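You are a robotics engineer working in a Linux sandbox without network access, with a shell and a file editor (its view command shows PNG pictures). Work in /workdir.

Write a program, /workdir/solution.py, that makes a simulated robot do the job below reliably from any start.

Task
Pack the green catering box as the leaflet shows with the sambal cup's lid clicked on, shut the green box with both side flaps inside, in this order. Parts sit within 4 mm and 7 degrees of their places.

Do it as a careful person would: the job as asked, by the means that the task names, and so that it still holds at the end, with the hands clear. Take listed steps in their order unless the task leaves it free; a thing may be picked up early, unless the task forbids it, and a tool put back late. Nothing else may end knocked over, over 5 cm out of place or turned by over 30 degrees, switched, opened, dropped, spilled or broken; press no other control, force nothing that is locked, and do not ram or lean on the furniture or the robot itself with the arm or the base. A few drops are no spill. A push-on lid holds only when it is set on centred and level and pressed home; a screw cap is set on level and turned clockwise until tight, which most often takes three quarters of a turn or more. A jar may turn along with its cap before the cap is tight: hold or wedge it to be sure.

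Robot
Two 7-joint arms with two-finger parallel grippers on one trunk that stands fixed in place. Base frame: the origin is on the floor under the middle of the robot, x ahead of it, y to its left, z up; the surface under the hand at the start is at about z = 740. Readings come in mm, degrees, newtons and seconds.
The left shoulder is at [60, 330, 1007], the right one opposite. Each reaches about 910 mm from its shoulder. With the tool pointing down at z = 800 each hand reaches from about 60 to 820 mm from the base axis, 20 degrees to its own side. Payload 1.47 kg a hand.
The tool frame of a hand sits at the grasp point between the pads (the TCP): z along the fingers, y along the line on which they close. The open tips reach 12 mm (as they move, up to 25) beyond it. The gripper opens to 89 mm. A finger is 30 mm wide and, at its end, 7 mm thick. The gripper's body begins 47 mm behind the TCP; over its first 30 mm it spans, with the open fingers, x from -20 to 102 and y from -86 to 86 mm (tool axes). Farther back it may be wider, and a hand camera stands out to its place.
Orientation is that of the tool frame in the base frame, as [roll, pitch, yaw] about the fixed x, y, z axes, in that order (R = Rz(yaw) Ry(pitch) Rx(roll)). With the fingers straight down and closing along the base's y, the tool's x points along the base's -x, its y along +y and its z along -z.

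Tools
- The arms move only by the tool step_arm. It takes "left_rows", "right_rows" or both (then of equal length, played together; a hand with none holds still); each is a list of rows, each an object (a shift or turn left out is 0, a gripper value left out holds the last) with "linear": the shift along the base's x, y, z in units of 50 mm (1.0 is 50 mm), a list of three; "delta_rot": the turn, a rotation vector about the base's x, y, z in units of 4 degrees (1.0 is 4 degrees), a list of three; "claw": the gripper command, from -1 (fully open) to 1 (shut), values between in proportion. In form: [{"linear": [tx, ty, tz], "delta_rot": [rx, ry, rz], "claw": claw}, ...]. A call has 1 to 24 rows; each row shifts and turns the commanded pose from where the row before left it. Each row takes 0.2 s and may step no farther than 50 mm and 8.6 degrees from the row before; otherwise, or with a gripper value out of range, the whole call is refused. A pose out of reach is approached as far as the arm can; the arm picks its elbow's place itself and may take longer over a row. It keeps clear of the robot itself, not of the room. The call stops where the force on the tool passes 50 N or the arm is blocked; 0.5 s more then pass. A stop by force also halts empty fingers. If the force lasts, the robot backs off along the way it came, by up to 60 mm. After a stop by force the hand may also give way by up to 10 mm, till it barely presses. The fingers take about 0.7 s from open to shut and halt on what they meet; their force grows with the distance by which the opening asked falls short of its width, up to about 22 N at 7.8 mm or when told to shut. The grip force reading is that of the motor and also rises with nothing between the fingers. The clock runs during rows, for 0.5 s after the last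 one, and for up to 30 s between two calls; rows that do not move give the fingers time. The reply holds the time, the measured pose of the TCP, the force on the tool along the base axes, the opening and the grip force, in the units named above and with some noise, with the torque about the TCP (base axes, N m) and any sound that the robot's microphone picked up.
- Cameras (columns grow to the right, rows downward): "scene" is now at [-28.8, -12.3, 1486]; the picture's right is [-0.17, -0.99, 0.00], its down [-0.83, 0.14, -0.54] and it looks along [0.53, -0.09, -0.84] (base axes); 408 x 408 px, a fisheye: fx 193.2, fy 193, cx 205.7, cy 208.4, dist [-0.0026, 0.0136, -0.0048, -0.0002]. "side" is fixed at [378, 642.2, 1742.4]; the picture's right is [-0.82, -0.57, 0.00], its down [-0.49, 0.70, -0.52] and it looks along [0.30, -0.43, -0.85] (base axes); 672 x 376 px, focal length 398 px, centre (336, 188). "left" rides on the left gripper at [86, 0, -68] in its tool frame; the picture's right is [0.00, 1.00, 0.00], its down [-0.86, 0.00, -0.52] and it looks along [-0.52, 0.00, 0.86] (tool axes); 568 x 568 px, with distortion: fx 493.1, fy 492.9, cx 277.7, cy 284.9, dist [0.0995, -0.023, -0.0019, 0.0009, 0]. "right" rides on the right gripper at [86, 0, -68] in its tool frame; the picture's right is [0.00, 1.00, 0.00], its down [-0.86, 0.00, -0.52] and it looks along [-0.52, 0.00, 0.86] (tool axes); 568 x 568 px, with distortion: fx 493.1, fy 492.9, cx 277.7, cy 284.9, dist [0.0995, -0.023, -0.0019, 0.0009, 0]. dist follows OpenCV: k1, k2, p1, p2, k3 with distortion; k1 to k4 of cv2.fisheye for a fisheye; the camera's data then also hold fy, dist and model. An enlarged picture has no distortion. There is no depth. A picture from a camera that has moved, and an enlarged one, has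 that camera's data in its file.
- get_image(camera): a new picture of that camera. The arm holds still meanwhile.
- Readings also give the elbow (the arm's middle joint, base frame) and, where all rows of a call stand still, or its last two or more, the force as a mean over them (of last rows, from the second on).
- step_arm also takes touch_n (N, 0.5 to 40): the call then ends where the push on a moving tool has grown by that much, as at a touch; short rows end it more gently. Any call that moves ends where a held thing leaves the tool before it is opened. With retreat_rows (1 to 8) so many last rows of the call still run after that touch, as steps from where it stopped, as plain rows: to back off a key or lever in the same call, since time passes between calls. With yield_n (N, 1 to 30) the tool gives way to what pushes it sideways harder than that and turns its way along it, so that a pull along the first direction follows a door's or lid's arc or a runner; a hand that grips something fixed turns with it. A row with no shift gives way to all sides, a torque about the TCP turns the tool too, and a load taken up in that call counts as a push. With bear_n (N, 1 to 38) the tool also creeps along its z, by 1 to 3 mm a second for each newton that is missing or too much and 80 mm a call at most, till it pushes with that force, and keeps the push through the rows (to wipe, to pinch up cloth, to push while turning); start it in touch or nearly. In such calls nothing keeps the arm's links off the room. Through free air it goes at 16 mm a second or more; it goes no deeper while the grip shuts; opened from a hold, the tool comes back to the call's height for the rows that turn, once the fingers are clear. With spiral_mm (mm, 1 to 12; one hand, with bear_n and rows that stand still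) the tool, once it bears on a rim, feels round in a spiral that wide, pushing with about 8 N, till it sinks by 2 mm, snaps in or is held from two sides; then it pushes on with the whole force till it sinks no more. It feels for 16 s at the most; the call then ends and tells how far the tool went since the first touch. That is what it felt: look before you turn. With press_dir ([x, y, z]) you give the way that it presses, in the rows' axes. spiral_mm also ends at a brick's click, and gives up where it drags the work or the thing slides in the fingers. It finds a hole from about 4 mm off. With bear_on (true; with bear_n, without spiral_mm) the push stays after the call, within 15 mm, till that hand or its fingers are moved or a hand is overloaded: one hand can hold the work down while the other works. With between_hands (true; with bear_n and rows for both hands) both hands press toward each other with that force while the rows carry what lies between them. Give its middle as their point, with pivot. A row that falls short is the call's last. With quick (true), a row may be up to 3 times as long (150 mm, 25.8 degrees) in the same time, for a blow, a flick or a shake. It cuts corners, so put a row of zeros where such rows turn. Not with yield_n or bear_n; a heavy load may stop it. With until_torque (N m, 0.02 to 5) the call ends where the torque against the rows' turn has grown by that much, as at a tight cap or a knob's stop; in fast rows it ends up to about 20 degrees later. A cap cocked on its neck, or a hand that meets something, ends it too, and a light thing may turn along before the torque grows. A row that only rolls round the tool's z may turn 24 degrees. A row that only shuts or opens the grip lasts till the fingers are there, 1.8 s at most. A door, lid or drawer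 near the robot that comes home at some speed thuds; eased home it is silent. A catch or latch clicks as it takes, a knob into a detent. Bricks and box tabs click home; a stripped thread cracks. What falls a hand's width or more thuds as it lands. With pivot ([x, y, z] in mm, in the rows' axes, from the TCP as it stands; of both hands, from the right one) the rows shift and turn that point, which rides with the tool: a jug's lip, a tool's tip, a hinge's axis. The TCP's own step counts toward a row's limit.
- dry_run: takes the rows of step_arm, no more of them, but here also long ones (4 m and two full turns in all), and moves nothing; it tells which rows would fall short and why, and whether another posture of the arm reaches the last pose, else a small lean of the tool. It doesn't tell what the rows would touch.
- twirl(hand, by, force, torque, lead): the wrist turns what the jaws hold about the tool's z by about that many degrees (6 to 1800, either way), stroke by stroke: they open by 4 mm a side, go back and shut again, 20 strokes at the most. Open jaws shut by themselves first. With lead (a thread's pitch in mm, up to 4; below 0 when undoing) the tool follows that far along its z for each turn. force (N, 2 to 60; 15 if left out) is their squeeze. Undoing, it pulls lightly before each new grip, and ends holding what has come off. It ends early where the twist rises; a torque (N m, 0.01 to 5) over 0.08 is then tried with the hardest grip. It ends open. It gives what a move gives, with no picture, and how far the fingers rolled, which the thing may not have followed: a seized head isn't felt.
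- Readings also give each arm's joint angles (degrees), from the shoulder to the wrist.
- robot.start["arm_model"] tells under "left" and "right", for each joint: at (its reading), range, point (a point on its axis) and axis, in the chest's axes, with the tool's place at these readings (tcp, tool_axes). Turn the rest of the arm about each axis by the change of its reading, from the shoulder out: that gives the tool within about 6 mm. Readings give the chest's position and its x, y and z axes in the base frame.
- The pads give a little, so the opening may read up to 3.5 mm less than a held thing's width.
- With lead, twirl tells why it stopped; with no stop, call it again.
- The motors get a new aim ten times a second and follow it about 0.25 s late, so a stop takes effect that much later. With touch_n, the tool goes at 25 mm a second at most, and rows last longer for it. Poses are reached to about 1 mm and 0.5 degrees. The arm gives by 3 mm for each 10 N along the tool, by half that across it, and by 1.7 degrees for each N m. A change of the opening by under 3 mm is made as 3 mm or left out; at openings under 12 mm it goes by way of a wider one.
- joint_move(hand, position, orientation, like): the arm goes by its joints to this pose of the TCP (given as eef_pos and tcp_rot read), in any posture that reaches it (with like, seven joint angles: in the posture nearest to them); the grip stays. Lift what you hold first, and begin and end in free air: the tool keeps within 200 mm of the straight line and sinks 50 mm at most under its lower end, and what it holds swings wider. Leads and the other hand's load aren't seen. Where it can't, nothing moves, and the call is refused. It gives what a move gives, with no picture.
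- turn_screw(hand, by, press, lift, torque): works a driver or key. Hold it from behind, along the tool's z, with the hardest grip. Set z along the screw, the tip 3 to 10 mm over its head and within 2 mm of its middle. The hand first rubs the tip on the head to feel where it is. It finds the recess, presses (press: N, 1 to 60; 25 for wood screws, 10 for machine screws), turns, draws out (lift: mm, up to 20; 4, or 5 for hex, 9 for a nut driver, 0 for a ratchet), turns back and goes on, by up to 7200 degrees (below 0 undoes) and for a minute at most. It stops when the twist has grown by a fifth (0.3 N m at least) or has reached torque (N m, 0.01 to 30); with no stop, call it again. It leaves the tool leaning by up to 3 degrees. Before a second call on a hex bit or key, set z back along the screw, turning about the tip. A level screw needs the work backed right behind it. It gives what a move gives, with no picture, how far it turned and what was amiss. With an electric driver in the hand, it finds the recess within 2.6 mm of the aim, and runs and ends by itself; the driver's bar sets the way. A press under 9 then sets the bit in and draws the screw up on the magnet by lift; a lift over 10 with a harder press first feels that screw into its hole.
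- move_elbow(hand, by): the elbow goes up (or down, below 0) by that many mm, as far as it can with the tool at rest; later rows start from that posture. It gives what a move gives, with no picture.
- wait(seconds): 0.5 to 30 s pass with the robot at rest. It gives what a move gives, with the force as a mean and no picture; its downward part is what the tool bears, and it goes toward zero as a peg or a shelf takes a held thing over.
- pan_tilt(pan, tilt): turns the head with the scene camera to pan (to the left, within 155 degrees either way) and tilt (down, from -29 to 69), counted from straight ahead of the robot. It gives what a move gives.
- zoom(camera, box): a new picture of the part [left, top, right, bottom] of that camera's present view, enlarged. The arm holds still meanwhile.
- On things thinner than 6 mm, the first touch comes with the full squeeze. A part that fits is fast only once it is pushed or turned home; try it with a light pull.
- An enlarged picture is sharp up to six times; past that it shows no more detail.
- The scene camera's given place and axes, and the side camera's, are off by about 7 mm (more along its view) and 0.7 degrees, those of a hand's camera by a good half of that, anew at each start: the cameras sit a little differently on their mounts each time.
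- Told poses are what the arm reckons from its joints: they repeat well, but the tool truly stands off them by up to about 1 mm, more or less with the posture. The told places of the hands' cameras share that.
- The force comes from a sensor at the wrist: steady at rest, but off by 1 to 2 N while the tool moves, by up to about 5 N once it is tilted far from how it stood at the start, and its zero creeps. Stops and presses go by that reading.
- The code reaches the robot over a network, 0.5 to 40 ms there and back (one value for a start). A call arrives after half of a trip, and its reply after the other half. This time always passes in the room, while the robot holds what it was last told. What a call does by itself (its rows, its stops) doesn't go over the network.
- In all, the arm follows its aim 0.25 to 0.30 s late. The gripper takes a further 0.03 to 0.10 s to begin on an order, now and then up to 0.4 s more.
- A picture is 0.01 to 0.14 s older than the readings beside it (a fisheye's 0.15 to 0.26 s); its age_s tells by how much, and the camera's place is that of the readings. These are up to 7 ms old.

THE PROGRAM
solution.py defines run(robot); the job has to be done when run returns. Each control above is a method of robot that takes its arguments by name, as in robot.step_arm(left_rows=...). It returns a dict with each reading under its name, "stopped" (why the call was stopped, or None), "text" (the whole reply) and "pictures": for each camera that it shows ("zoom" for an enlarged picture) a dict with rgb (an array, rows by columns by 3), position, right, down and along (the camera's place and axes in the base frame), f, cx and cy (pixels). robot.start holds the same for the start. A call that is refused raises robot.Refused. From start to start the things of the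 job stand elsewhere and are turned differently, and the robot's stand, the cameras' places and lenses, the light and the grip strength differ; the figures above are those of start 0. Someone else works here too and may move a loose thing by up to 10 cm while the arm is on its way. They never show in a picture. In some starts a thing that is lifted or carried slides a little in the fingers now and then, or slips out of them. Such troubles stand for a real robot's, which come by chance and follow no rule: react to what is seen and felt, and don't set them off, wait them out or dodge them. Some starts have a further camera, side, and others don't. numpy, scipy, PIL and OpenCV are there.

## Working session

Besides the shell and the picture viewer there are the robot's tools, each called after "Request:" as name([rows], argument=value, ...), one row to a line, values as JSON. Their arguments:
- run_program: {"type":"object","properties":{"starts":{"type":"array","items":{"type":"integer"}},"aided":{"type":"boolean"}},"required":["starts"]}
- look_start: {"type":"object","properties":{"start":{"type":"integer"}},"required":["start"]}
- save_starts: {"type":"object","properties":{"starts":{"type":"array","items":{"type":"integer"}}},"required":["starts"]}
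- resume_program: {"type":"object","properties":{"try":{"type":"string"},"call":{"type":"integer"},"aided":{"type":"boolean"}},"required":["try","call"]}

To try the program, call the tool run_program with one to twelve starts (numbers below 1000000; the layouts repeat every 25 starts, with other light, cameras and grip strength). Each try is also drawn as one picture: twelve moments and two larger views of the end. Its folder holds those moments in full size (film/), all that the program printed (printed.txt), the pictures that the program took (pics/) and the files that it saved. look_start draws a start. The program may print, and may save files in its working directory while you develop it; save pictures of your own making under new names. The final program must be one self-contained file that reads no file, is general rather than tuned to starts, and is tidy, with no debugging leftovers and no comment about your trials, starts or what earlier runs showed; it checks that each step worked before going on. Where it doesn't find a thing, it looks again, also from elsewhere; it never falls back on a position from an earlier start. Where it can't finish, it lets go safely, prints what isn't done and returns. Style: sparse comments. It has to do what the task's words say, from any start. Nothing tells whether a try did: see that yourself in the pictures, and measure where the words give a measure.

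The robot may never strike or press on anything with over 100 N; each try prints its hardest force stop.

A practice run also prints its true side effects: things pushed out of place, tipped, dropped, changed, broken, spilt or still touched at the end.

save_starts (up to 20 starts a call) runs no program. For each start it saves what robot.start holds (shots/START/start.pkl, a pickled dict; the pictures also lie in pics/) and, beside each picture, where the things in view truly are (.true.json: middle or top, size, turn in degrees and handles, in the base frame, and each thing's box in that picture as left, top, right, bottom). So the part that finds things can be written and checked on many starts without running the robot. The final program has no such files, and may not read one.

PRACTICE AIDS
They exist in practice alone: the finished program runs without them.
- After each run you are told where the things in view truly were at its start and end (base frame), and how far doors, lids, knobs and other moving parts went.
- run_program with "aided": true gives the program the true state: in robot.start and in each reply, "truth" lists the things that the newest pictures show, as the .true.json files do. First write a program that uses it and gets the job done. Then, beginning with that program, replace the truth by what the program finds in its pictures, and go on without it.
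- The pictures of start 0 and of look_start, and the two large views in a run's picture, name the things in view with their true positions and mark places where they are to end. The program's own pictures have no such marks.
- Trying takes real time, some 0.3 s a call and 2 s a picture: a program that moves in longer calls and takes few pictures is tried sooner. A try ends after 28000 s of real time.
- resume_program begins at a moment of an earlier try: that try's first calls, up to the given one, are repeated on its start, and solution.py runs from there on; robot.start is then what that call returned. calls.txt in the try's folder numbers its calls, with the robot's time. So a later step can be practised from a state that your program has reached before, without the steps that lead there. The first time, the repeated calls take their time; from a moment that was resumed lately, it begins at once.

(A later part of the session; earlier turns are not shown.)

```bash
cd /workdir; cat dev.sh mk.sh; cat dev/wrap.py; cat dev/c2.py; cat src/e_eyes.py
```

```text
#!/bin/bash
cd /workdir; cat src/*.py dev/wrap.py "$@" > solution.py; python3 -m py_compile solution.py
#!/bin/bash
cd /workdir; cat "$@" > solution.py; python3 -m py_compile solution.py


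# ================= dev only
import pickle, time as _time, traceback
np.set_printoptions(precision=1, suppress=True, linewidth=200)
SHORT={'green catering box':'box','divided liner':'liner','paper rice parcel':'rice','fried drumstick':'drumstick','sambal cup':'cup','sambal cup lid':'cap','fried tofu':'tofu','fried tempeh':'tempeh','baby cucumber':'cucumber'}
BEGAN=_time.time(); WALL=[2100]
TRACE=open('trace.txt','w'); TR={}; HELD=set(); LOG=open('log.txt','w'); SHOTS=[]; J=[None]; NC=[0]; CTX=[]
def log(*a): print(f"[{NC[0]} {J[0].rig.state['time']:.0f}]",*a,file=LOG,flush=True)
def tpose(n):
    t=TR[n]; return shift(*t['centre'][:2],t['centre'][2]-t['size'][2]/2)@rz(t['yaw'])
def terr(n,P):
    if n not in TR or P is None: return ''
    T=tpose(n); per=360 if n in('box','liner','drumstick') else 180
    d=apply(P,(0,0,TR[n]['size'][2]/2))-TR[n]['centre']; d=d@level(P)[:3,:3]
    return f"err {d} "+('' if n in ROUND else f"{(yaw_of(P)-yaw_of(T)+per/2)%per-per/2:.1f}")
KNOWN={'stopped','text','time','chest position','chest axes','head pan, tilt','truth','arm_model','pictures'}|{h+'_'+k for h in('left','right') for k in('eef_pos','tcp_rot','contact_force','mean force','ft_torque','grip_width','finger_force','joint angles','elbow')}|{'taken'}|{h+" joints allow a turn about the tool's z of" for h in('left','right')}; SAID=set()
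def joints(): return ' '.join(a.name[0]+str(a.read('joint angles').round().astype(int).tolist()).replace(' ','') for a in J[0].arms)
_call=Rig.call
def call(self,tool,**k):
    if _time.time()-BEGAN>WALL[0]: raise RuntimeError('wall time is up')
    t0=self.state['time']; r=_call(self,tool,**k); NC[0]+=1
    if tool!='get_image':
        hs=[a for a in self.arms if a.name+'_rows' in k or k.get('hand')==a.name]
        print(NC[0],'/'.join(CTX[-2:]),tool[:5],max([len(k.get(a.name+'_rows',[])) for a in self.arms]),f"{r['time']-t0:.1f}s",*[f"{a.name[0]} {a.pose[:3,3].round(1)} {a.read('joint angles').round().astype(int).tolist()} w{a.width} g{a.read('finger_force')} F{a.force}" for a in hs],file=TRACE,flush=True)
    for t in r.get('truth') or []:
        n=SHORT.get(t['name'],t['name']); o=TR.get(n)
        if o and n in SIZE and n not in HELD and not any(a.load and a.load.name==n for a in self.arms) and norm(np.subtract(t['centre'],o['centre']))>8: log('  MOVED',n,o['centre'],'->',t['centre'],t['yaw'],t['tilt'],'/'.join(CTX))
        if n in HELD and not any(a.load and a.load.name==n for a in self.arms): HELD.discard(n)
        TR[n]=t
    HELD.update(a.load.name for a in self.arms if a.load)
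    if r.get('stopped'): log('STOP',tool,r['stopped'][:200],joints())
    extra=set(r)-KNOWN
    lines=[l for l in r['text'].split('\n') if l and l.split(':')[0] not in KNOWN and not l.startswith('stopped')]
    for l in lines:
        key=''.join(c for c in l if not c.isdigit())[:40]
        if key not in SAID or 'sound' in l or 'hear' in l: SAID.add(key); log('TEXT',tool,l[:260])
    return r
Rig.call=call
_snap=Eyes.snap
def snap(self,arm):
    v=_snap(self,arm); v.index=len(SHOTS)
    pic=dict(v.picture); pic['rgb']=cv2.imencode('.png',np.asarray(pic['rgb']))[1]
    SHOTS.append(dict(hand=arm.name,pic=pic,width=arm.width,truth=dict(TR),at=dict(self.scene.at),load=arm.load and tuple(arm.load[:2]),near=v.near,hinges=self.scene.hinges.copy(),ctx=list(CTX),call=NC[0],mount=arm.mount,grey=arm.grey,packed=self.scene.contents()))
    if arm.load and arm.load.name in TR: log('  held',v.index,terr(arm.load.name,v.tool@arm.load.pose),'tilt',TR[arm.load.name].get('tilt'),arm.width,arm.read('finger_force'),'J3',arm.read('joint angles')[2])
    return v
Eyes.snap=snap
_fit=Eyes.fit
def fit(self,name,views,guess,*a,**k):
    f=_fit(self,name,views,guess,*a,**k)
    if not CTX or CTX[-1] not in('search','locate','hollow_up'): log('  fit',name,[v.index for v in views],f'{f.agreement:.2f} moved {apart(f.pose,guess):.1f}',terr(name,f.pose),f.hinges if name=='box' else '')
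    return f
Eyes.fit=fit
def traced(cls,fn,after=None,quiet=False):
    f=getattr(cls,fn)
    def g(self,*a,**k):
        CTX.append(fn); t=_time.process_time()
        if not quiet: log(fn,*[x if isinstance(x,str) else x.name for x in a if isinstance(x,(str,Arm))])
        try: r=f(self,*a,**k)
        except Trouble as e: log('TROUBLE in',fn,e); raise
        finally: CTX.pop()
        if after: after(self,r,*a)
        return r
    setattr(cls,fn,g)
traced(Eyes,'search',lambda s,r,n,v,*a:log('  search',n,len(v),f'{r[0][0]:.2f}',terr(n,r[0].pose)) if 'locate' not in CTX else 0,True)
traced(Eyes,'calibrate',lambda s,r,*a:log('  mounts',*[np.r_[(inv(m.told_mount)@m.mount)[:3,3],10*turn_between(m.told_mount,m.mount)] for m in s.rig.arms],terr('box',s.scene.at.get('box'))))
def desc(G): return f"{round(bearing(G[:3,1])+90)%360}/{np.degrees(np.arcsin(G[2,0])):.0f}"
traced(Job,'take',lambda s,r,n,w:log('  took',w.arm.name,desc(w.grasp),f'cost {w.cost:.0f} width {w.arm.width} force {w.arm.read("finger_force")}'))
traced(Eyes,'locate',lambda s,r,n,v,p:log('  LOCATE',n,[w.index for w in v],f'{r.agreement:.2f}',r.pose is not None and f"tilt {tilt_of(r.pose):.0f} true {TR.get(n,{}).get('tilt')} err {middle(n,r.pose)-TR.get(n,{}).get('centre',0)} in {s.scene.after(n,r.pose).inside(n)}"),True)
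traced(Eyes,'hollow_up',lambda s,r,*a:log('  HOLLOW',np.array(r)*100,TR.get('cap',{}).get('tilt')),True)
_plan=rescue_plan
def rescue_plan(arms,scene,name,detour=True):
    t=_time.process_time(); r=_plan(arms,scene,name,detour)
    if detour:
        pickle.dump(dict(scene=vars(scene),start=START,wall=arms[0].rig.wall,name=name),open(f'rescue_{NC[0]}.pkl','wb'))
        log('  RESCUE',name,f'{_time.process_time()-t:.0f}s',r and f"{r[0].arm.name} cost {r[0].cost:.0f} pick {desc(scene.at[name]@r[0].grasp)} place {desc(r[1]@r[0].grasp)} tilt {tilt_of(r[1]):.0f} at {r[1][:3,3]} w {r[0].grip.width:.0f}/{r[0].grip.approach:.0f} out {r[0].out}")
    return r
for fn in ('survey','rescue','unload','bring','put','hunt','set_aside','set_box','shut','inspect','nudge','slide','click','press_cap','look_round_box','unfork','recover','tuck_in','press_lid','bend_lid'): traced(Job,fn)
def result(n):
    if n not in TR or 'box' not in TR: return '?'
    B=tpose('box'); want=Scene(); want.at['box']=B; want.at['liner']=want.target('liner'); want.at['cup']=want.target('cup'); W=want.target(n); per=360 if n in('liner','drumstick') else 180
    return f"{n[:4]}{apply(inv(W),TR[n]['centre'])-(0,0,TR[n]['size'][2]/2)}"+('' if n in ROUND else f"{(TR[n]['yaw']-yaw_of(B)+per/2)%per-per/2:.0f}")
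def packed(s,r,n):
    log('  ALL',*[result(m) for m in s.scene.contents()])
    log('  RESULT',result(n),'believed',s.scene.error(n),joints()); pickle.dump(dict(wall=s.rig.wall,at=s.scene.at,trodden=s.scene.trodden,hinges=s.scene.hinges,clicked=s.scene.clicked,dishes=s.scene.dishes,mounts=[(a.mount,a.told_mount,a.grey) for a in s.arms],start=START),open(f'state_{NC[0]}.pkl','wb'))
traced(Job,'pack',packed)
_grip=Arm.grip
def peek(arm,tag):
    n=arm.load.name; J[0].eyes.snap(arm)
    if n in TR and n!='box': log('  '+tag,result(n),'tilt',TR[n]['tilt'],'box',TR['box']['centre'],TR['box']['yaw'],result('liner'),'lid',TR.get('box lid',{}).get('now'),'hand',arm.name[0],desc(inv(arm.load.pose)))
def grip(self,w):
    let=self.load and TR and CTX and CTX[-1]=='put'
    if let: peek(self,'BEFORE')
    r=_grip(self,w)
    if let: J[0].rig.call('wait',seconds=0.5); peek(self,'AFTER')
    if w<55 and w!=GRIP['box'].approach and w not in(18,44,40) and CTX and CTX[-1] in ('take','tuck_in','press_lid'): log('  grip',w,self.width,self.read('finger_force'))
    return r
Arm.grip=grip
_creep=Job.creep
def creep(self,arm,depth,idle,done,*a):
    z=arm.pose[:3,3]; n=NC[0]; r=_creep(self,arm,depth,idle,done,*a); log('  creep',depth,r,NC[0]-n,arm.pose[:3,3]-z,arm.force-idle,self.rig.heard[-30:]); return r
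Job.creep=creep
_check=Job.check_load
def check_load(self,arm,view=None):
    if not arm.load: return
    n=arm.load.name; P=arm.pose@arm.load.pose; O=arm.load.origin
    try: return _check(self,arm,view)
    except Trouble:
        J[0].rig.call('wait',seconds=1); J[0].rig.call('get_image',camera='scene'); J[0].eyes.snap(arm); t=TR.get(n,{})
        log('  SLIP',n,CTX,'from',O[:3,3],'at',P[:3,3],'lies',t.get('centre'),t.get('yaw'),'tilt',t.get('tilt'),t.get('foot_top_z'),'box',self.scene.at.get('box',np.eye(4))[:2,3]); raise
Job.check_load=check_load
_swing=Arm.swing
def swing(self,pose,like):
    q=self.read('joint angles'); r=_swing(self,pose,like)
    if np.abs(self.read('joint angles')-like).max()>25: log('  POSTURE',self.name,q.round(),'like',like.round(),'got',self.read('joint angles').round(),pose[:3,3].round())
    return r
Arm.swing=swing
_travel=Job.travel
def travel(self,arm,*goals,**k):
    try: return _travel(self,arm,*goals,**k)
    except Trouble as e:
        if 'no free way' in str(e):
            log('  NOWAY',arm.name,arm.pose[:3,3],joints(),goals[0][:3,3],len(goals)); pickle.dump(dict(scene=vars(self.scene),state={k:v for k,v in self.rig.state.items() if k!='pictures'},arm=arm.name,goals=goals,wall=self.rig.wall,load=arm.load and tuple(arm.load[:4])+(None,)),open(f'noway_{NC[0]}.pkl','wb'))
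        raise
Job.travel=travel
_init=Job.__init__
def init(self,robot): _init(self,robot); J[0]=self
Job.__init__=init
_run=run
def run(robot):
    global START
    START={k:v for k,v in robot.start.items() if k!='pictures'}; START['pictures']={h:robot.start['pictures'][h] for h in ('left','right') if h in robot.start.get('pictures',{})}
    t=_time.process_time()
    try: _run(robot)
    except Exception: log(traceback.format_exc()); print(traceback.format_exc()[-300:])
    pickle.dump(dict(shots=SHOTS,start=START),open('shots.pkl','wb'))
    print(f"t={J[0].rig.state['time']:.0f} cpu={_time.process_time()-t:.0f}",*([result(n) for n in ORDER] if TR else []))
exec(open('/workdir/dev/env.py').read())
import glob,pickle
rows=[]
for d in sorted(sum((glob.glob(f'/workdir/runs/{r}_start*/shots.pkl') for r in sys.argv[2:]),[])):
    if os.path.getsize(d)>4e8: continue
    D=pickle.load(open(d,'rb'))['shots']
    idx=[i for i,s in enumerate(D[:-1]) if s['load'] and s['load'][0]=='cap' and s['ctx'][-2:]==['pack','bring'] and D[i+1]['ctx'][-2:]==['pack','bring'] and D[i+1]['load'] and 'cup' in s['packed'] and 'cap' in s['truth']]
    del D
    if not idx: continue
    run=d.split('/')[-2]; rig,V=load(run,only=sum(([i-1,i,i+1] for i in idx),[]))
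    for i in idx:
        rows.append((run,[V[i-1],V[i],V[i+1]],rig))
pickle.dump([(r,[v.s for v in vs],rig.robot.start) for r,vs,rig in rows],open(sys.argv[1],'wb')); print(len(rows))


# ---------------------------------------------------------------- finding the things

CELL = 3.0
GRID = np.stack(np.meshgrid(np.arange(255, 920, CELL), np.arange(-590, 600, CELL), indexing='ij'), -1)


def form(name, pose, hinges):
    return [apply(pose, part) for part in (box_form(*hinges) if name == 'box' else SAMBAL if name == 'cup' else FORMS[name])]


def plan_view(views, height, cover):
    """What each view shows of a level plane: the cells that it sees, and their colours."""
    points = np.c_[GRID.reshape(-1, 2), np.full(GRID.size // 2, height)]
    layers = []
    for view in views:
        pixels = view.project(points)
        cells = np.nonzero(view.framed(pixels))[0]
        cells = cells[~hidden(view.fingers() + cover, points[cells], view.camera[:3, 3])]
        if len(cells):
            layers.append((cells, view.colour(np.resize(pixels[cells], (len(cells) // 500 + 1, 500, 2))).reshape(-1, 3)[:len(cells)]))
    return layers


def candidates(name, half, layers, allowed, contents=()):
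    """Where a thing's colours fill its footprint but not the ground round it: (score, x, y, yaw)."""
    like, seen, light = np.zeros((3, *GRID.shape[:2]), np.float32)
    for cells, colours in layers:
        like.flat[cells] += np.max([likeness(tone, colours) for tone in (name, *contents)], 0)
        light.flat[cells] = np.minimum(colours[:, 1], np.where(seen.flat[cells], light.flat[cells], np.inf))
        seen.flat[cells] += 1
    like, seen = like / np.maximum(seen, 1), np.minimum(seen, 1)
    if name in PALE:  # the steel dishes have this hue too, but are not light from every side
        around = cv2.GaussianBlur(light, (0, 0), 30 / CELL) / (cv2.GaussianBlur(seen, (0, 0), 30 / CELL) + 1e-6)
        like *= np.clip((light / (around + 1e-6) - 1) / 0.12, 0, 1)
    span = CELL * np.arange(-(norm(half) + 25) // CELL, (norm(half) + 25) // CELL + 2)
    patch = np.stack(np.meshgrid(span, span, indexing='ij'), -1)

    def mean(mask):
        mask = (mask / mask.sum()).astype(np.float32)
        return cv2.filter2D(like, -1, mask, borderType=0) / np.maximum(cv2.filter2D(seen, -1, mask, borderType=0), 0.5)

    yaws = [0] if name in ROUND else np.arange(0, 180, 10)
    scores = []
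    for yaw in yaws:
        beyond = norm(patch) - half[0] if name in ROUND else (np.abs(patch @ rz(yaw)[:2, :2]) - half).max(-1)
        scores.append(mean(beyond < -3) - mean((beyond > 5) & (beyond < 20)))
    best, turn = np.max(scores, 0) * allowed, np.argmax(scores, 0)
    found = []
    while len(found) < 4 and best.max() > 0.1:
        cell = np.unravel_index(best.argmax(), best.shape)
        found.append((best[cell], *GRID[cell], yaws[turn[cell]]))
        best[norm(GRID - GRID[cell]) < max(25, 0.6 * half.min())] = 0
    return found


# How far a fit may stray from its guess, along and about three axes.
UPRIGHT = (30, 30, 0.01, 0.01, 0.01, 20)
ANY_LEVEL = (30, 30, 2, 0.01, 0.01, 20)
NEARBY = (3, 3, 0.01, 0.01, 0.01, 1)
ANY_WAY = (10, 10, 10, 18, 18, 12)
BETWEEN_PADS = (6, 0.5, 3, 0.3, 5, 0.5)
ALONG_PADS = (3, 0.5, 0.01, 0.01, 0.01, 0.01)

Fit = collections.namedtuple('Fit', 'agreement shown pose hinges')
NO_FIT = Fit(0.0, 0.0, None, None)


class Eyes:
    def __init__(self, rig, scene):
        self.rig, self.scene = rig, scene

    def snap(self, arm):
        return View(arm, self.rig.call('get_image', camera=arm.name)['pictures'][arm.name])

    def cover(self, name, view):
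        load = carried(view.tool @ view.load.pose, view.load.shape) if view.load and view.load.name != name else []
        return view.fingers() + view.near + load + self.scene.blocks(name)

    def balance(self, views):
        for arm in self.rig.arms:
            pixels = np.concatenate([v.raw[:350:4, ::4].reshape(-1, 3) for v in views if v.arm is arm]) + 1
            arm.grey = (np.median(pixels / pixels[:, 1:2], 0) * np.median(pixels[:, 1])).astype(np.float32)

    def calibrate(self, views, sightings):
        """Finds how the cameras sit on the hands, from the fingers and from things seen from several sides."""
        def camera(view, values):
            return nudged(view.tool @ view.arm.told_mount, values[3 - 3 * view.arm.side:])

        def pads(view):
            return lambda values: (camera(view, values), [apply(view.tool, part) for part in pad_form(view.width)])

        def placed(name, values):
            x, y, yaw = values[13 + 3 * list(sightings).index(name):][:3]
            return self.scene.at[name] @ shift(x, y) @ rz(yaw)

        def thing(view, name):
            return lambda values: (camera(view, values), form(name, placed(name, values), self.scene.hinges + (values[12], 0, 0)))

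        terms = [(view, 'fingers', carried(view.tool, finger_blocks(view.width)[1::5]), pads(view)) for view in views]
        terms += [(view, name, self.cover(name, view), thing(view, name)) for name in sightings
                  for view in sightings[name] if view.framed(view.project(self.scene.at[name][:3, 3]), -60)]
        start = np.zeros(13 + 3 * len(sightings))
        for arm in self.rig.arms:
            offset = inv(arm.told_mount) @ arm.mount
            start[3 - 3 * arm.side:][:6] = *offset[:3, 3], *turn_between(np.eye(4), offset)
        if sightings:
            values = adjust(terms, start, [4, 4, 6, 0.7, 0.7, 0.7] * 2 + [3] + [4, 4, 2] * len(sightings), (10, 5, 3, 3))[0]
        else:
            values = adjust(terms, start, [3, 3, 5, 0.3, 0.3, 0.3] * 2 + [1], (45, 30, 15, 6, 3, 3))[0]
        for arm in self.rig.arms:
            arm.mount = nudged(arm.told_mount, values[3 - 3 * arm.side:])
        self.scene.at.update({name: placed(name, values) for name in sightings})

    def terms(self, name, view, guess, hinges, motion):
        """The outlines that a view should show of a thing, when motion(values) has moved it from guess."""
        def model(parts):
            return lambda values: (view.camera, [apply(motion(values) @ guess, part) for part in parts])

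        def box(values):
            return view.camera, form('box', motion(values) @ guess, hinges + values[6:])

        cover = self.cover(name, view)
        if not view.framed(view.project(guess[:3, 3]), -250):
            return []
        if name == 'liner':
            boxed = 'box' in self.scene.at and apart(guess, self.scene.at['box']) < 30
            walls = wall_form(apply(inv(guess), view.camera[:3, 3]))
            return [(view, name, cover, model([FORMS[name][0][1::2]] if boxed else FORMS[name])),
                    (view, 'walls', cover + carried(guess, solid(name)[1:]), model(walls))]
        if name == 'cup':
            facing = unit(apply(inv(guess), view.camera[:3, 3]) - (0, 0, 15))[2]
            parts = [(name, SAMBAL, facing > 0.3), ('plastic', [BASE], facing < -0.3),
                     ('plastic', FORMS[name], facing < 0.3 or tilt_of(guess) > 40)]
            return [(view, tone, cover, model(part)) for tone, part, shown in parts if shown]
        return [(view, name, cover, box if name == 'box' else model(FORMS[name]))]

    def fit(self, name, views, guess, spread=UPRIGHT, reaches=(12, 5, 3, 3), axes=np.eye(4), riders=(), hinges=None):
        """The pose near guess that suits the views best. Riders move along with the thing and count with it."""
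        frame, hinges = shift(*(middle(name, guess) - axes[:3, 3])) @ axes, self.scene.hinges if hinges is None else hinges

        def motion(values):
            return nudged(frame, values) @ inv(frame)

        group = {name: guess, **{rider: self.scene.at[rider] for rider in riders}}
        terms = [term for view in views for thing, pose in group.items()
                 for term in self.terms(thing, view, pose, hinges, motion)]
        if name == 'box':
            spread, reaches = [*spread, 6, 5, 5], (24, *reaches)
        values, agreement, shown = adjust(terms, np.zeros(len(spread)), spread, reaches)
        return Fit(agreement, shown, motion(values) @ guess, hinges + values[6:] if name == 'box' else None)

    def fit_box(self, views, guess):
        """As fit, but the lid and the flaps may have turned a long way."""
        folded = int(max(self.scene.hinges[1:]) > 20)
        best = self.fit('box', views, guess, hinges=self.scene.hinges * (1, folded, folded))
        for hinge, angles in enumerate([range(0, 137, 8)] + [(0, 26, SPRUNG, FOLDED)] * 2 * folded):
            starts = [np.where(np.arange(3) == hinge, angle, best.hinges * (1, folded, folded)) for angle in angles]
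            best = max(best, *(self.fit('box', views, guess, hinges=start) for start in starts), key=lambda fit: fit.agreement)
        return best

    def search(self, name, views, rests=(np.eye(4),), floor=TABLE, allowed=True):
        """Where the views show a thing, lying in one of these ways; the plainest first."""
        fits, big = [NO_FIT], name in ('box', 'liner')
        for rest in rests:
            size = np.abs(rest[:3, :3]).round() @ SIZE[name]
            tone = 'plastic' if name == 'cup' and tilt_of(rest) > 40 else name
            layers = plan_view(views, floor + (55 if name == 'box' else min(20, size[2])), self.scene.blocks(name, *ORDER))
            for score, x, y, yaw in candidates(tone, size[:2] / 2, layers, allowed, self.scene.contents() * (name == 'box')):
                for turn in (0, 180) if big or name == 'drumstick' or tone != name else (-12, 12) if name == 'rice' else (0,):
                    guess = shift(x, y, floor) @ rz(yaw + turn) @ shift(*-middle(name, rest)[:2]) @ rest
                    guess = guess if big else laid(name, guess, floor + 4 * (name in FOODS))
                    fit = self.fit(name, views, guess, ANY_LEVEL if name in self.scene.at and not big else UPRIGHT,
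                                   (40, 25, 12, 5, 3) if name == 'box' else (16, 8, 4, 3))
                    plain = min(1, score / (0.45 if big or name in self.scene.fallen else 0.7)) * min(1, fit.shown / 0.6)
                    fits.append(fit._replace(agreement=fit.agreement * plain))
        return sorted(fits, key=lambda fit: -fit.agreement)

    def judge(self, name, views, pose):
        """How well a pose suits the views, each of which may be off by a little."""
        fits = [self.fit(name, [view], pose, (2, 2, 2, 0.01, 0.01, 0.5), (5, 3, 3)) for view in views]
        return sum(fit.agreement * fit.shown for fit in fits) / max(sum(fit.shown for fit in fits), 1.2)

    def locate(self, name, views, point):
        """How a thing near point lies, be it on its side or propped up on something."""
        rests, near = [np.eye(4)] + LYING.get(name, []) * (name != 'cap'), norm(GRID - point[:2]) < 45
        found = [fit for rest in rests for floor in (TABLE, TABLE + 22)
                 for fit in self.search(name, views, [rest], floor, near)[:2] if fit.pose is not None]
        fits, floors = [NO_FIT], self.scene.floors(name, point)
        for fit in found:
            for resting in (laid(name, fit.pose, floor) for floor in floors):
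                if fit.pose[2, 3] < resting[2, 3] + 9:
                    pose = self.fit(name, views, resting).pose
                    fits.append(fit._replace(pose=pose, agreement=self.judge(name, views, pose) + 0.02 * (tilt_of(pose) < 1)))
            spread = np.array(ANY_WAY) * (1, 1, 1, name != 'cucumber' or 1e-3, 1, 1)
            pose = self.fit(name, views, fit.pose, spread, (16, 10, 5, 3, 3), rz(yaw_of(fit.pose))).pose
            aloft = pose[2, 3] - laid(name, pose, max(floors))[2, 3]
            if aloft > 4 or aloft > -8 and norm(turn_between(fit.pose, pose)[:2]) > 10:
                fits.append(fit._replace(pose=pose, agreement=self.judge(name, views, pose) - 0.07))
        return max(fits, key=lambda fit: fit.agreement)

    def hollow_up(self, views, pose):
        """How plainly the views show the inside of the cap, were it to lie upside down."""
        found = []
        for view in views:
            rings = [apply(self.fit('cap', [view], pose, NEARBY).pose @ shift(z=10) @ ry(180), part) for part in HOLLOW]
            a, b, share, normals = view.outline(rings, 3, common=True)
            spots = np.vstack(rings)[a] + share * (np.vstack(rings)[b] - np.vstack(rings)[a])
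            deep = (a >= len(rings[0])) & ~hidden(self.cover('cap', view), spots, view.camera[:3, 3])
            if deep.sum() > 10:
                found.append(np.median(view.edges('cap', view.project(spots[deep]), normals[deep], 2)[0].max(1)))
        return found
```

```bash
cd /workdir; cat dev/env.py; cat dev/c1.py; cat src/d_sight.py
```

```text
import sys,time; sys.path.insert(0,'/workdir/dev')
from dv import *
import os
exec(''.join(open(f'/workdir/src/{n}').read() for n in sorted(os.listdir('/workdir/src')) if n.endswith('.py')))
np.set_printoptions(precision=1, suppress=True, linewidth=200)
STARTS=(0,1,2,4,5,8,10,14,15,17,18)
class FakeRobot:
    def __init__(s,start): s.start=start
def setup(k):
    d=data(k); rig=Rig(FakeRobot(d['start'])); views={}
    for s in d['shots']:
        arm=getattr(rig,s['hand']); rig.state[arm.name+'_grip_width']=s['width']
        v=views[SHORT.get(s['tag'],s['tag']),s['hand'][0]]=View(arm,s['pic']); v.near=[]
    T={SHORT[n]:shift(*t['centre'][:2],t['foot_top_z'][0])@rz(t['yaw']) for n,t in d['truth'].items() if n in SHORT}
    return rig,views,T
def balance(rig,V):
    for a in rig.arms:
        px=np.concatenate([v.raw[:350:4,::4].reshape(-1,3) for key,v in V.items() if v.arm is a and key[0].startswith('sur')])+1
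        a.grey=(np.median(px/px[:,1:2],0)*np.median(px[:,1])).astype(np.float32)
def draw(v,parts,im=None,z=1,col=(255,0,255),cover=(),common=False):
    if im is None: im=cv2.resize(((np.asarray(v.picture['rgb'])/255.)**0.8*255).astype(np.uint8),None,fx=z,fy=z,interpolation=cv2.INTER_CUBIC)
    a,b,s,n=v.outline(parts,4 if z==1 else 2,common=common); P=np.vstack(parts); P=P[a]+s*(P[b]-P[a]); uv=v.project(P)[~hidden(list(cover),P,v.camera[:3,3])]
    for u in ((uv+0.5)*z-0.5).round().astype(int):
        if 0<=u[0]<im.shape[1] and 0<=u[1]<im.shape[0]: im[u[1]:u[1]+1+(z>2),u[0]:u[0]+1+(z>2)]=col
    return im
def crop(v,P,half,im,z):
    u=(v.project(P)*z).astype(int); h=half*z; im=np.pad(im,((h,h),(h,h),(0,0))); u=np.clip(u,0,568*z-1); return im[u[1]:u[1]+2*h,u[0]:u[0]+2*h]
def calibrated(k):
    rig,V,T=setup(k); balance(rig,V); f=f'/workdir/data/cal{k}.npy'
    if os.path.exists(f): x=np.load(f)
    else:
        sc=Scene(); sc.at=T; ft=[]; terms=[]
        for key,v in V.items():
            i=0 if v.arm is rig.left else 6
            def cam(x,v=v,i=i): return nudged(v.tool@v.arm.told_mount,x[i:i+6])
            terms.append((v,'box',v.fingers(),lambda x,cam=cam:(cam(x),[apply(T['box']@shift(x[12],x[13],0)@rz(x[14]),p) for p in box_form(105+x[15],[0,0])])))
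            terms.append((v,'liner',v.fingers()+sc.blocks('liner'),lambda x,cam=cam:(cam(x),[apply(T['liner']@shift(x[16],x[17],0)@rz(x[18]),FORMS['liner'][0])])))
            if key[0].startswith('sur'): ft.append((v,'fingers',carried(v.tool,[finger_blocks(v.width)[i] for i in (1,6)]),lambda x,v=v,cam=cam:(cam(x),[apply(v.tool,p) for p in pad_form(v.width)])))
        x,q,n=adjust(ft,np.zeros(12),[3,3,5,.3,.3,.3]*2,[45,30,15,6,3,3])
        x,q,n=adjust(terms+ft,np.r_[x,np.zeros(7)],[5,5,8,1,1,1]*2+[3,3,1,2]+[3,3,1],[10,6,3,3]); np.save(f,x)
    rig.left.mount=nudged(rig.left.told_mount,x[:6]); rig.right.mount=nudged(rig.right.told_mount,x[6:12])
    return rig,V,T
SH={v:k for k,v in SHORT.items()}
def load(run,only=None):
    import glob,pickle
    d=pickle.load(open(glob.glob(f'/workdir/runs/*{run}/shots.pkl')[-1] if '_' in run else sorted(glob.glob(f'/workdir/runs/*_start{run}/shots.pkl'))[-1],'rb'))
    rig=Rig(FakeRobot(d['start'])); V=[]
    for s in d['shots']:
        if only is not None and len(V) not in only: V.append(None); continue
        arm=getattr(rig,s['hand']); rig.state[arm.name+'_grip_width']=s['width']; arm.load=s['load'] and Load(s['load'][0],s['load'][1],Scene().shape(s['load'][0]),None,None); s['pic']['rgb']=cv2.imdecode(s['pic']['rgb'],1)
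        v=View(arm,s['pic']); v.near=s.get('near',[]); v.s=s; v.index=len(V); arm.mount=s['mount']; arm.grey=s['grey']; V.append(v)
        v.T={n:shift(*t['centre'][:2],t['foot_top_z'][0])@rz(t['yaw']) for n,t in s['truth'].items() if n in SH}
    return rig,V
def bright(v,z=1,g=0.6): return cv2.resize(((np.asarray(v.picture['rgb'])/255.)**g*255).astype(np.uint8),None,fx=z,fy=z,interpolation=cv2.INTER_CUBIC)
def loadpics(run,state,names,width=88.9):
    import json,pickle,glob
    st=pickle.load(open(state,'rb')); rig=Rig(FakeRobot(st['start'])); V={}
    for a,(m,t,g) in zip(rig.arms,st['mounts']): a.mount,a.told_mount,a.grey=m,t,g
    for n in names:
        f=glob.glob(f'/workdir/runs/{run}/pics/{n:03d}_*.json')[0]; p=json.load(open(f)); p['rgb']=cv2.imread(f[:-4]+'png')[...,::-1]
        arm=getattr(rig,f.split('_')[-1][:-5]); rig.state[arm.name+'_grip_width']=width; V[n]=View(arm,p); V[n].near=[]; V[n].index=n
    return rig,V,st
import sys,re,glob,numpy as np,pickle
np.set_printoptions(precision=1,suppress=True,linewidth=200)
for d in sorted(sum((glob.glob(f'/workdir/runs/{r}_start*') for r in sys.argv[1:]),[])):
    try: T=[l for l in open(d+'/trace.txt')]
    except OSError: continue
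    L=open(d+'/log.txt').read().split('\n')
    for i,l in enumerate(L):
        if '] click' not in l: continue
        n=lambda s:int(s[1:].split()[0])
        b=next((k for k in L[i:i+8] if 'creep 1.5' in k),None)
        if not b: continue
        end=n(b)-int(re.search(r'creep 1.5 \w+ (\d+)',b)[1])
        P={int(t.split()[0]):np.array(re.search(r' [lr] \[([^]]*)\]',t)[1].split(),float) for t in T if re.search(r' [lr] \[',t)}
        J={int(t.split()[0]):t for t in T}
        a=P[n(l)]; f=P[n(l)+1]; x=(f-a)[:2]; x/=np.linalg.norm(x); y=np.array([x[1],-x[0]])
        R=np.array([x,y]); took=[k for k in L[:i] if 'took' in k][-1].split('took')[1].split('cost')[0]
        after=next(k for k in L[i:] if 'AFTER' in k)
        print(d[14:],took,'hit',R@(P[end]-a)[:2],'pressed',R@(P[n(b)]-a)[:2],'world',(P[end]-a)[:2],'tries',end-n(l))


# ---------------------------------------------------------------- what the things look like

# Ranges of log(red/green), log(green/blue) and log(green), all counted from the table's grey.
RED = [(0.5, 2.0), (-0.1, 0.35), (-2.2, 0.3)]
GLARING_RED = [(0.2, 0.5), (-0.08, 0.1), (-0.3, 0.7)]
DARK = [(-0.3, 0.3), (-0.3, 0.3), (-5, -0.75)]
TONES = {'fingers': [DARK], 'liner': [DARK], 'cap': [RED, GLARING_RED], 'cup': [RED, GLARING_RED],
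         'box': [[(0.035, 0.17), (0.085, 0.32), (-1.3, 0.7)], [(-0.9, -0.15), (0.05, 0.5), (-2.2, 0.1)]],
         'rice': [[(0.015, 0.07), (0.03, 0.10), (-1.1, 0.65)]],
         'plastic': [[(0.008, 0.035), (0.005, 0.045), (-0.9, 0.9)]],
         'drumstick': [[(0.33, 0.6), (0.42, 1.0), (-1.6, 0.2)]],
         'tofu': [[(0.17, 0.31), (0.6, 1.2), (-1.2, 0.5)]],
         'tempeh': [[(0.27, 0.5), (0.2, 0.58), (-1.9, -0.1)]],
         'cucumber': [[(-0.5, -0.14), (0.3, 0.95), (-1.6, 0.4)]]}
PALE = ('rice', 'plastic')


def corners(xs, ys, zs):
    return np.array(list(itertools.product(xs, ys, zs)), float)


def ring(radius, height, count=40):
    angle = np.linspace(0, 2 * np.pi, count, endpoint=False)
    return np.c_[radius * np.cos(angle), radius * np.sin(angle), np.full(count, height)]


def pillow(half, powers):
    """A superellipsoid."""
    grid = np.stack(np.meshgrid(*[np.linspace(-1, 1, 9)] * 3), -1).reshape(-1, 3)
    rays = grid[np.abs(grid).max(1) == 1]
    lo, hi = np.zeros(len(rays)), np.ones(len(rays))
    for _ in range(20):
        scale = (lo + hi) / 2
        inside = (np.abs(rays * scale[:, None]) ** np.asarray(powers)).sum(1) < 1
        lo, hi = np.where(inside, scale, lo), np.where(inside, hi, scale)
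    return rays * lo[:, None] * half + (0, 0, half[2])


def drumstick(sections):
    rings = [ring(1, 0, 20)[:, [2, 0, 1]] * (0, wide, high) + (x, 0, z) for x, z, wide, high in sections]
    return [np.vstack(rings[a:b + 1]) for a, b in ((0, 5), (5, 6), (6, 7), (7, 8), (8, 11))]


SECTIONS = [(-48.7, 15.3, 2.7, 2.8), (-46, 15.2, 10, 8), (-40, 15, 16, 12), (-31, 14.7, 19.2, 14.4),
            (-20, 14.3, 20.8, 15.9), (-5, 13.8, 17.3, 13.4), (10, 12.5, 11.8, 10.8), (22, 11.1, 8.6, 7.7),
            (32, 9.9, 8.4, 8.3), (40, 9, 11.4, 10.1), (46, 8.2, 9.4, 8.3), (48.2, 7.9, 3, 3)]
BASE = ring(17.5, 0)
FORMS = {'liner': [corners((-87.7, 87.7), (-59.8, 59.8), (0, 25.5))],
         'rice': [pillow((27.1, 37.4, 19.1), (4.1, 4.6, 4.5))],
         'tofu': [pillow((13.1, 27.5, 14.2), (7.1, 7.4, 5.6))],
         'tempeh': [pillow((10.2, 27.7, 16.1), (7.9, 8.8, 7.5))],
         'cucumber': [pillow((27, 12.5, 12.5), (3, 3, 3))],
         'drumstick': drumstick(SECTIONS),
         'cup': [np.vstack([BASE, ring(20, 30)])],
         'cap': [np.vstack([ring(22.2, 0), ring(22.4, 9), ring(21.4, 10)])]}
SAMBAL = [ring(18.1, 30), ring(18.3, 21)]
HOLLOW = [ring(20.3, 0), ring(20.3, 8.5)]


def laid(name, pose, floor):
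    """The pose, raised or lowered until the thing rests on floor."""
    points = np.vstack(FORMS[name])
    return shift(z=floor + points[:, 2].min() - apply(pose, points)[:, 2].min()) @ pose


def box_form(angle, *folds):
    parts = [np.vstack([corners((-RIM[0], RIM[0]), (-RIM[1], RIM[1]), RIM[2:]),
                        corners((-FOOT[0], FOOT[0]), (-FOOT[1], FOOT[1]), (0,))]),
             apply(lid_frame(angle), corners((-LID[0], LID[0]), (-LID[1], 0), (0,)))]
    for side, fold in zip((-1, 1), folds):
        flap = apply(flap_frame(side, angle, fold), [(side * u, -s, 0) for u, s in FLAP])
        parts += [flap[[0, 1, 4, 5]], flap[1:5]]
    return parts


def wall_form(eye):
    """The faces of the liner's dividers, and the inner ones of its sides, that are turned to the eye."""
    faces = []
    for a, b, top in WALLS:
        normal = unit(np.subtract(b, a))[::-1] * (-1, 1)
        ahead = (eye[:2] - a) @ normal
        if (abs(ahead) if (a, b) in DIVIDERS else ahead) > 0.15 * eye[2]:
            faces.append(np.array([(*(end + np.sign(ahead) * normal), z) for end in (a, b) for z in (4.2, top)]))
    return faces


def pad_form(width):
    y, z = width / 2, tip(width)
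    return [part for s in (1, -1) for part in (
        corners((-15, 15), (s * (y + 1.7), s * (y + 8)), (z - 45, z - 0.8)),
        corners((-13.9, 13.9), (s * y, s * (y + 2)), (z - 45, z - 1.4)))]


# ---------------------------------------------------------------- pictures

def camera_pose(picture):
    pose = shift(*picture['position'])
    pose[:3, :3] = np.array([picture['right'], picture['down'], picture['along']]).T
    return pose


def likeness(tone, rgb):
    """How well colours, white balanced, agree with a tone."""
    r, g, b = np.moveaxis(np.log(np.maximum(rgb, 0) + 0.03), -1, 0)
    found = np.stack([r - g, g - b, g], -1)
    best = 0
    for lo, hi in np.transpose(TONES[tone], (0, 2, 1)):
        miss = np.maximum(np.maximum(lo - found, found - hi), 0) / np.minimum(0.2 * (hi - lo), (0.15, 0.15, 0.2))
        best = np.maximum(best, np.exp(-(miss ** 2).sum(-1)))
    return best


def contrast(a, b):
    """The difference between colours, with more weight on hue than on brightness."""
    return norm((a - b) @ np.array([[0.33, 2, 0], [0.34, -2, 2], [0.33, 0, -2]], np.float32))


class View:
    def __init__(self, arm, picture):
        self.arm, self.width, self.load, self.picture = arm, arm.width, arm.load, picture
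        self.near = carried(arm.other.pose, hand_blocks(arm.other.width) + arm.other.burden)
        self.raw = cv2.GaussianBlur(np.asarray(picture['rgb'], np.float32), (0, 0), 0.8)
        self.tool = camera_pose(picture) @ inv(arm.told_mount)

    @property
    def camera(self):
        return self.tool @ self.arm.mount

    def project(self, points, camera=None):
        local = apply(inv(self.camera if camera is None else camera), points)
        x, y = np.moveaxis(np.clip(local[..., :2] / np.maximum(local[..., 2:], 1), -1.2, 1.2), -1, 0)
        p = self.picture
        k1, k2, p1, p2, k3 = p.get('dist', np.zeros(5))
        r = x * x + y * y
        gain = 1 + r * (k1 + r * (k2 + r * k3))
        return np.stack([p['cx'] + p['f'] * (x * gain + 2 * p1 * x * y + p2 * (r + 2 * x * x)),
                         p['cy'] + p.get('fy', p['f']) * (y * gain + 2 * p2 * x * y + p1 * (r + 2 * y * y))], -1)

    def framed(self, pixels, border=4):
        return ((pixels > border) & (pixels < np.array(self.raw.shape[1::-1]) - 1 - border)).all(-1)

    def colour(self, pixels):
        flat = pixels.reshape(len(pixels), -1, 2).astype(np.float32)
        found = cv2.remap(self.raw, flat, None, cv2.INTER_LINEAR, borderMode=cv2.BORDER_REPLICATE)
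        return found.reshape(*pixels.shape[:-1], 3) / self.arm.grey

    def fingers(self):
        return [(middle, half + 1.5) for middle, half in carried(self.tool, finger_blocks(self.width))]

    def outline(self, parts, spacing, camera=None, common=False):
        """Spots round convex parts, or round what they have in common: each between two points, with its normal."""
        local = apply(inv(self.camera if camera is None else camera), np.vstack(parts))
        flat = self.picture['f'] * local[:, :2] / np.maximum(local[:, 2:], 15)
        spots, fences = [], []
        for first, part in zip(np.cumsum([0] + [len(p) for p in parts]), parts):
            a = first + cv2.convexHull(flat[first:first + len(part)].astype(np.float32), returnPoints=False).ravel()
            b = np.roll(a, -1)
            length = norm(flat[b] - flat[a]) + 1e-9
            normal = unit(flat[b] - flat[a])[:, ::-1] * (1, -1)
            along = np.arange(spacing / 2, length.sum(), spacing)
            edge = np.searchsorted(np.cumsum(length), along)
            share = 1 - (np.cumsum(length)[edge] - along) / length[edge]
            edge_on = cv2.contourArea(flat[a].astype(np.float32)) < length.sum()
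            spots.append(np.c_[a[edge], b[edge], share, normal[edge]][:0 if edge_on else None])
            fences.append((normal, (normal * flat[a]).sum(1)))
        spots = np.vstack(spots)
        a, b, share, normal = spots[:, 0].astype(int), spots[:, 1].astype(int), spots[:, 2:3], spots[:, 3:]
        probe = flat[a] + share * (flat[b] - flat[a]) + (-0.5 if common else 1.5) * normal
        outside = np.array([(probe @ n.T > offset).any(1) for n, offset in fences])
        free = ~outside.any(0) if common else outside.all(0)
        depth = np.maximum(local[:, 2:], 15)
        share = share * depth[a] / (share * depth[a] + (1 - share) * depth[b])
        return a[free], b[free], share[free], normal[free]

    def edges(self, tone, pixels, normals, reach):
        """At each pixel along the normals: how sure it is that the thing ends there, and where exactly."""
        steps = np.arange(-reach - 5, reach + 5.5)
        line = pixels[:, None] + steps[:, None] * normals[:, None]
        aside = 1.2 * normals[:, None, ::-1] * (1, -1)
        rgb = sum(self.colour(line + k * aside) for k in (-1, 0, 1)) / 3
        if tone == 'walls':  # darker than the level faces above and below them
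            light = np.log(rgb.mean(-1) + 0.05)
            slope, faint = np.maximum(light[:, 2:] - light[:, :-2], 0), 0.08
            fitting = likeness('liner', rgb[:, 2:-8]) * likeness('liner', rgb[:, 7:-3] / 2)
        else:
            slope, like = contrast(rgb[:, 2:], rgb[:, :-2]), likeness(tone, rgb)
            faint, fitting = 0.012 + 0.03 * rgb[:, 5:-5, 1], like[:, 2:-8] * (1 - 0.75 * like[:, 8:-2] * (tone not in PALE))
        here, before, after = slope[:, 4:-4], slope[:, 3:-5], slope[:, 5:-3]
        sharp = np.maximum(here - (slope[:, :-8] + slope[:, 8:]) / 2, here / 5) * ((here >= before) & (here > after))
        sure = sharp / (sharp + faint) * (0.12 + fitting)
        return sure, steps[5:-5] + np.clip((after - before) / (4 * here - 2 * before - 2 * after + 1e-9), -1, 1)


def best_guess(slope, profiles, pull, reach):
    """Of many trial steps, the one that brings most of the outline onto edges."""
    blurred = cv2.GaussianBlur(np.pad(profiles, ((0, 0), (4, 4))), (0, 1), reach / 10 + 0.5)
    spread = np.linalg.cholesky(np.linalg.inv(slope.T @ slope / len(slope) / (0.45 * reach) ** 2 + pull))
    dice, step = np.random.default_rng(0), np.zeros(len(pull))
    for scale in (1, 0.35):
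        trials = np.vstack([step, step + scale * dice.normal(size=(600, len(step))) @ spread.T])
        column = np.clip(np.rint(trials @ slope.T) + reach + 4, 0, 2 * reach + 8).astype(int)
        step = trials[blurred[np.arange(len(slope)), column].sum(1).argmax()]
    return step


def adjust(terms, start, spread, reaches):
    """Finds the values for which outlines lie on the pictures' edges.

    Each term is (view, tone, covering blocks, model), where model(values) gives the camera's pose and the parts.
    Returns the values, how well the outlines agree with the edges (0 to 1), and the most that a view shows of one."""
    values, pull = np.array(start, float), np.diag(1 / np.square(spread))
    for reach in reaches:
        found, shown = [], 0.0
        for view, tone, cover, model in terms:
            camera, parts = model(values)
            if not parts:
                continue
            a, b, share, normals = view.outline(parts, 5, camera, common=tone == 'cup')

            def spots(form):
                points = np.vstack(form)
                return points[a] + share * (points[b] - points[a])

            pixels = view.project(spots(parts), camera)
            seen = view.framed(pixels) & ~hidden(cover, spots(parts), camera[:3, 3])
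            if seen.any():
                shown = max(shown, seen.mean())
                a, b, share, normals, pixels = a[seen], b[seen], share[seen], normals[seen], pixels[seen]
                varied = [model(values + 0.02 * step) for step in np.eye(len(values))]
                slope = np.array([((view.project(spots(p), c) - pixels) * normals).sum(1) / 0.02 for c, p in varied])
                found.append((slope.T, *view.edges(tone, pixels, normals, reach)))
        if not found:
            return values, 0.0, 0.0
        slope, profiles, places = (np.vstack(part) for part in zip(*found))
        step = best_guess(slope, profiles, pull, reach) if reach > 5 else np.zeros(len(values))
        width = max(3, 0.4 * reach)
        best = (profiles * np.exp(-0.7 * ((places - (slope @ step)[:, None]) / width) ** 2)).argmax(1)
        miss, sure = places[np.arange(len(best)), best], profiles[np.arange(len(best)), best]
        for scale in np.geomspace(width, width / 3, 5):
            weight = 2.7 * sure / (1 + ((miss - slope @ step) / scale) ** 2) ** 2 / width ** 2
            step = np.linalg.solve((slope.T * weight) @ slope + pull, slope.T @ (weight * miss) - pull @ (values - start))
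        values += step
    agreement = np.minimum(sure / 0.5, 1) * np.exp(-((miss - slope @ step) / 2.5) ** 2)
    return values, agreement.sum() / max(len(miss), 25), shown


def nudged(pose, values):
    """A pose shifted along and turned about its own axes."""
    return pose @ shift(*values[:3]) @ spin(values[3:6])
```

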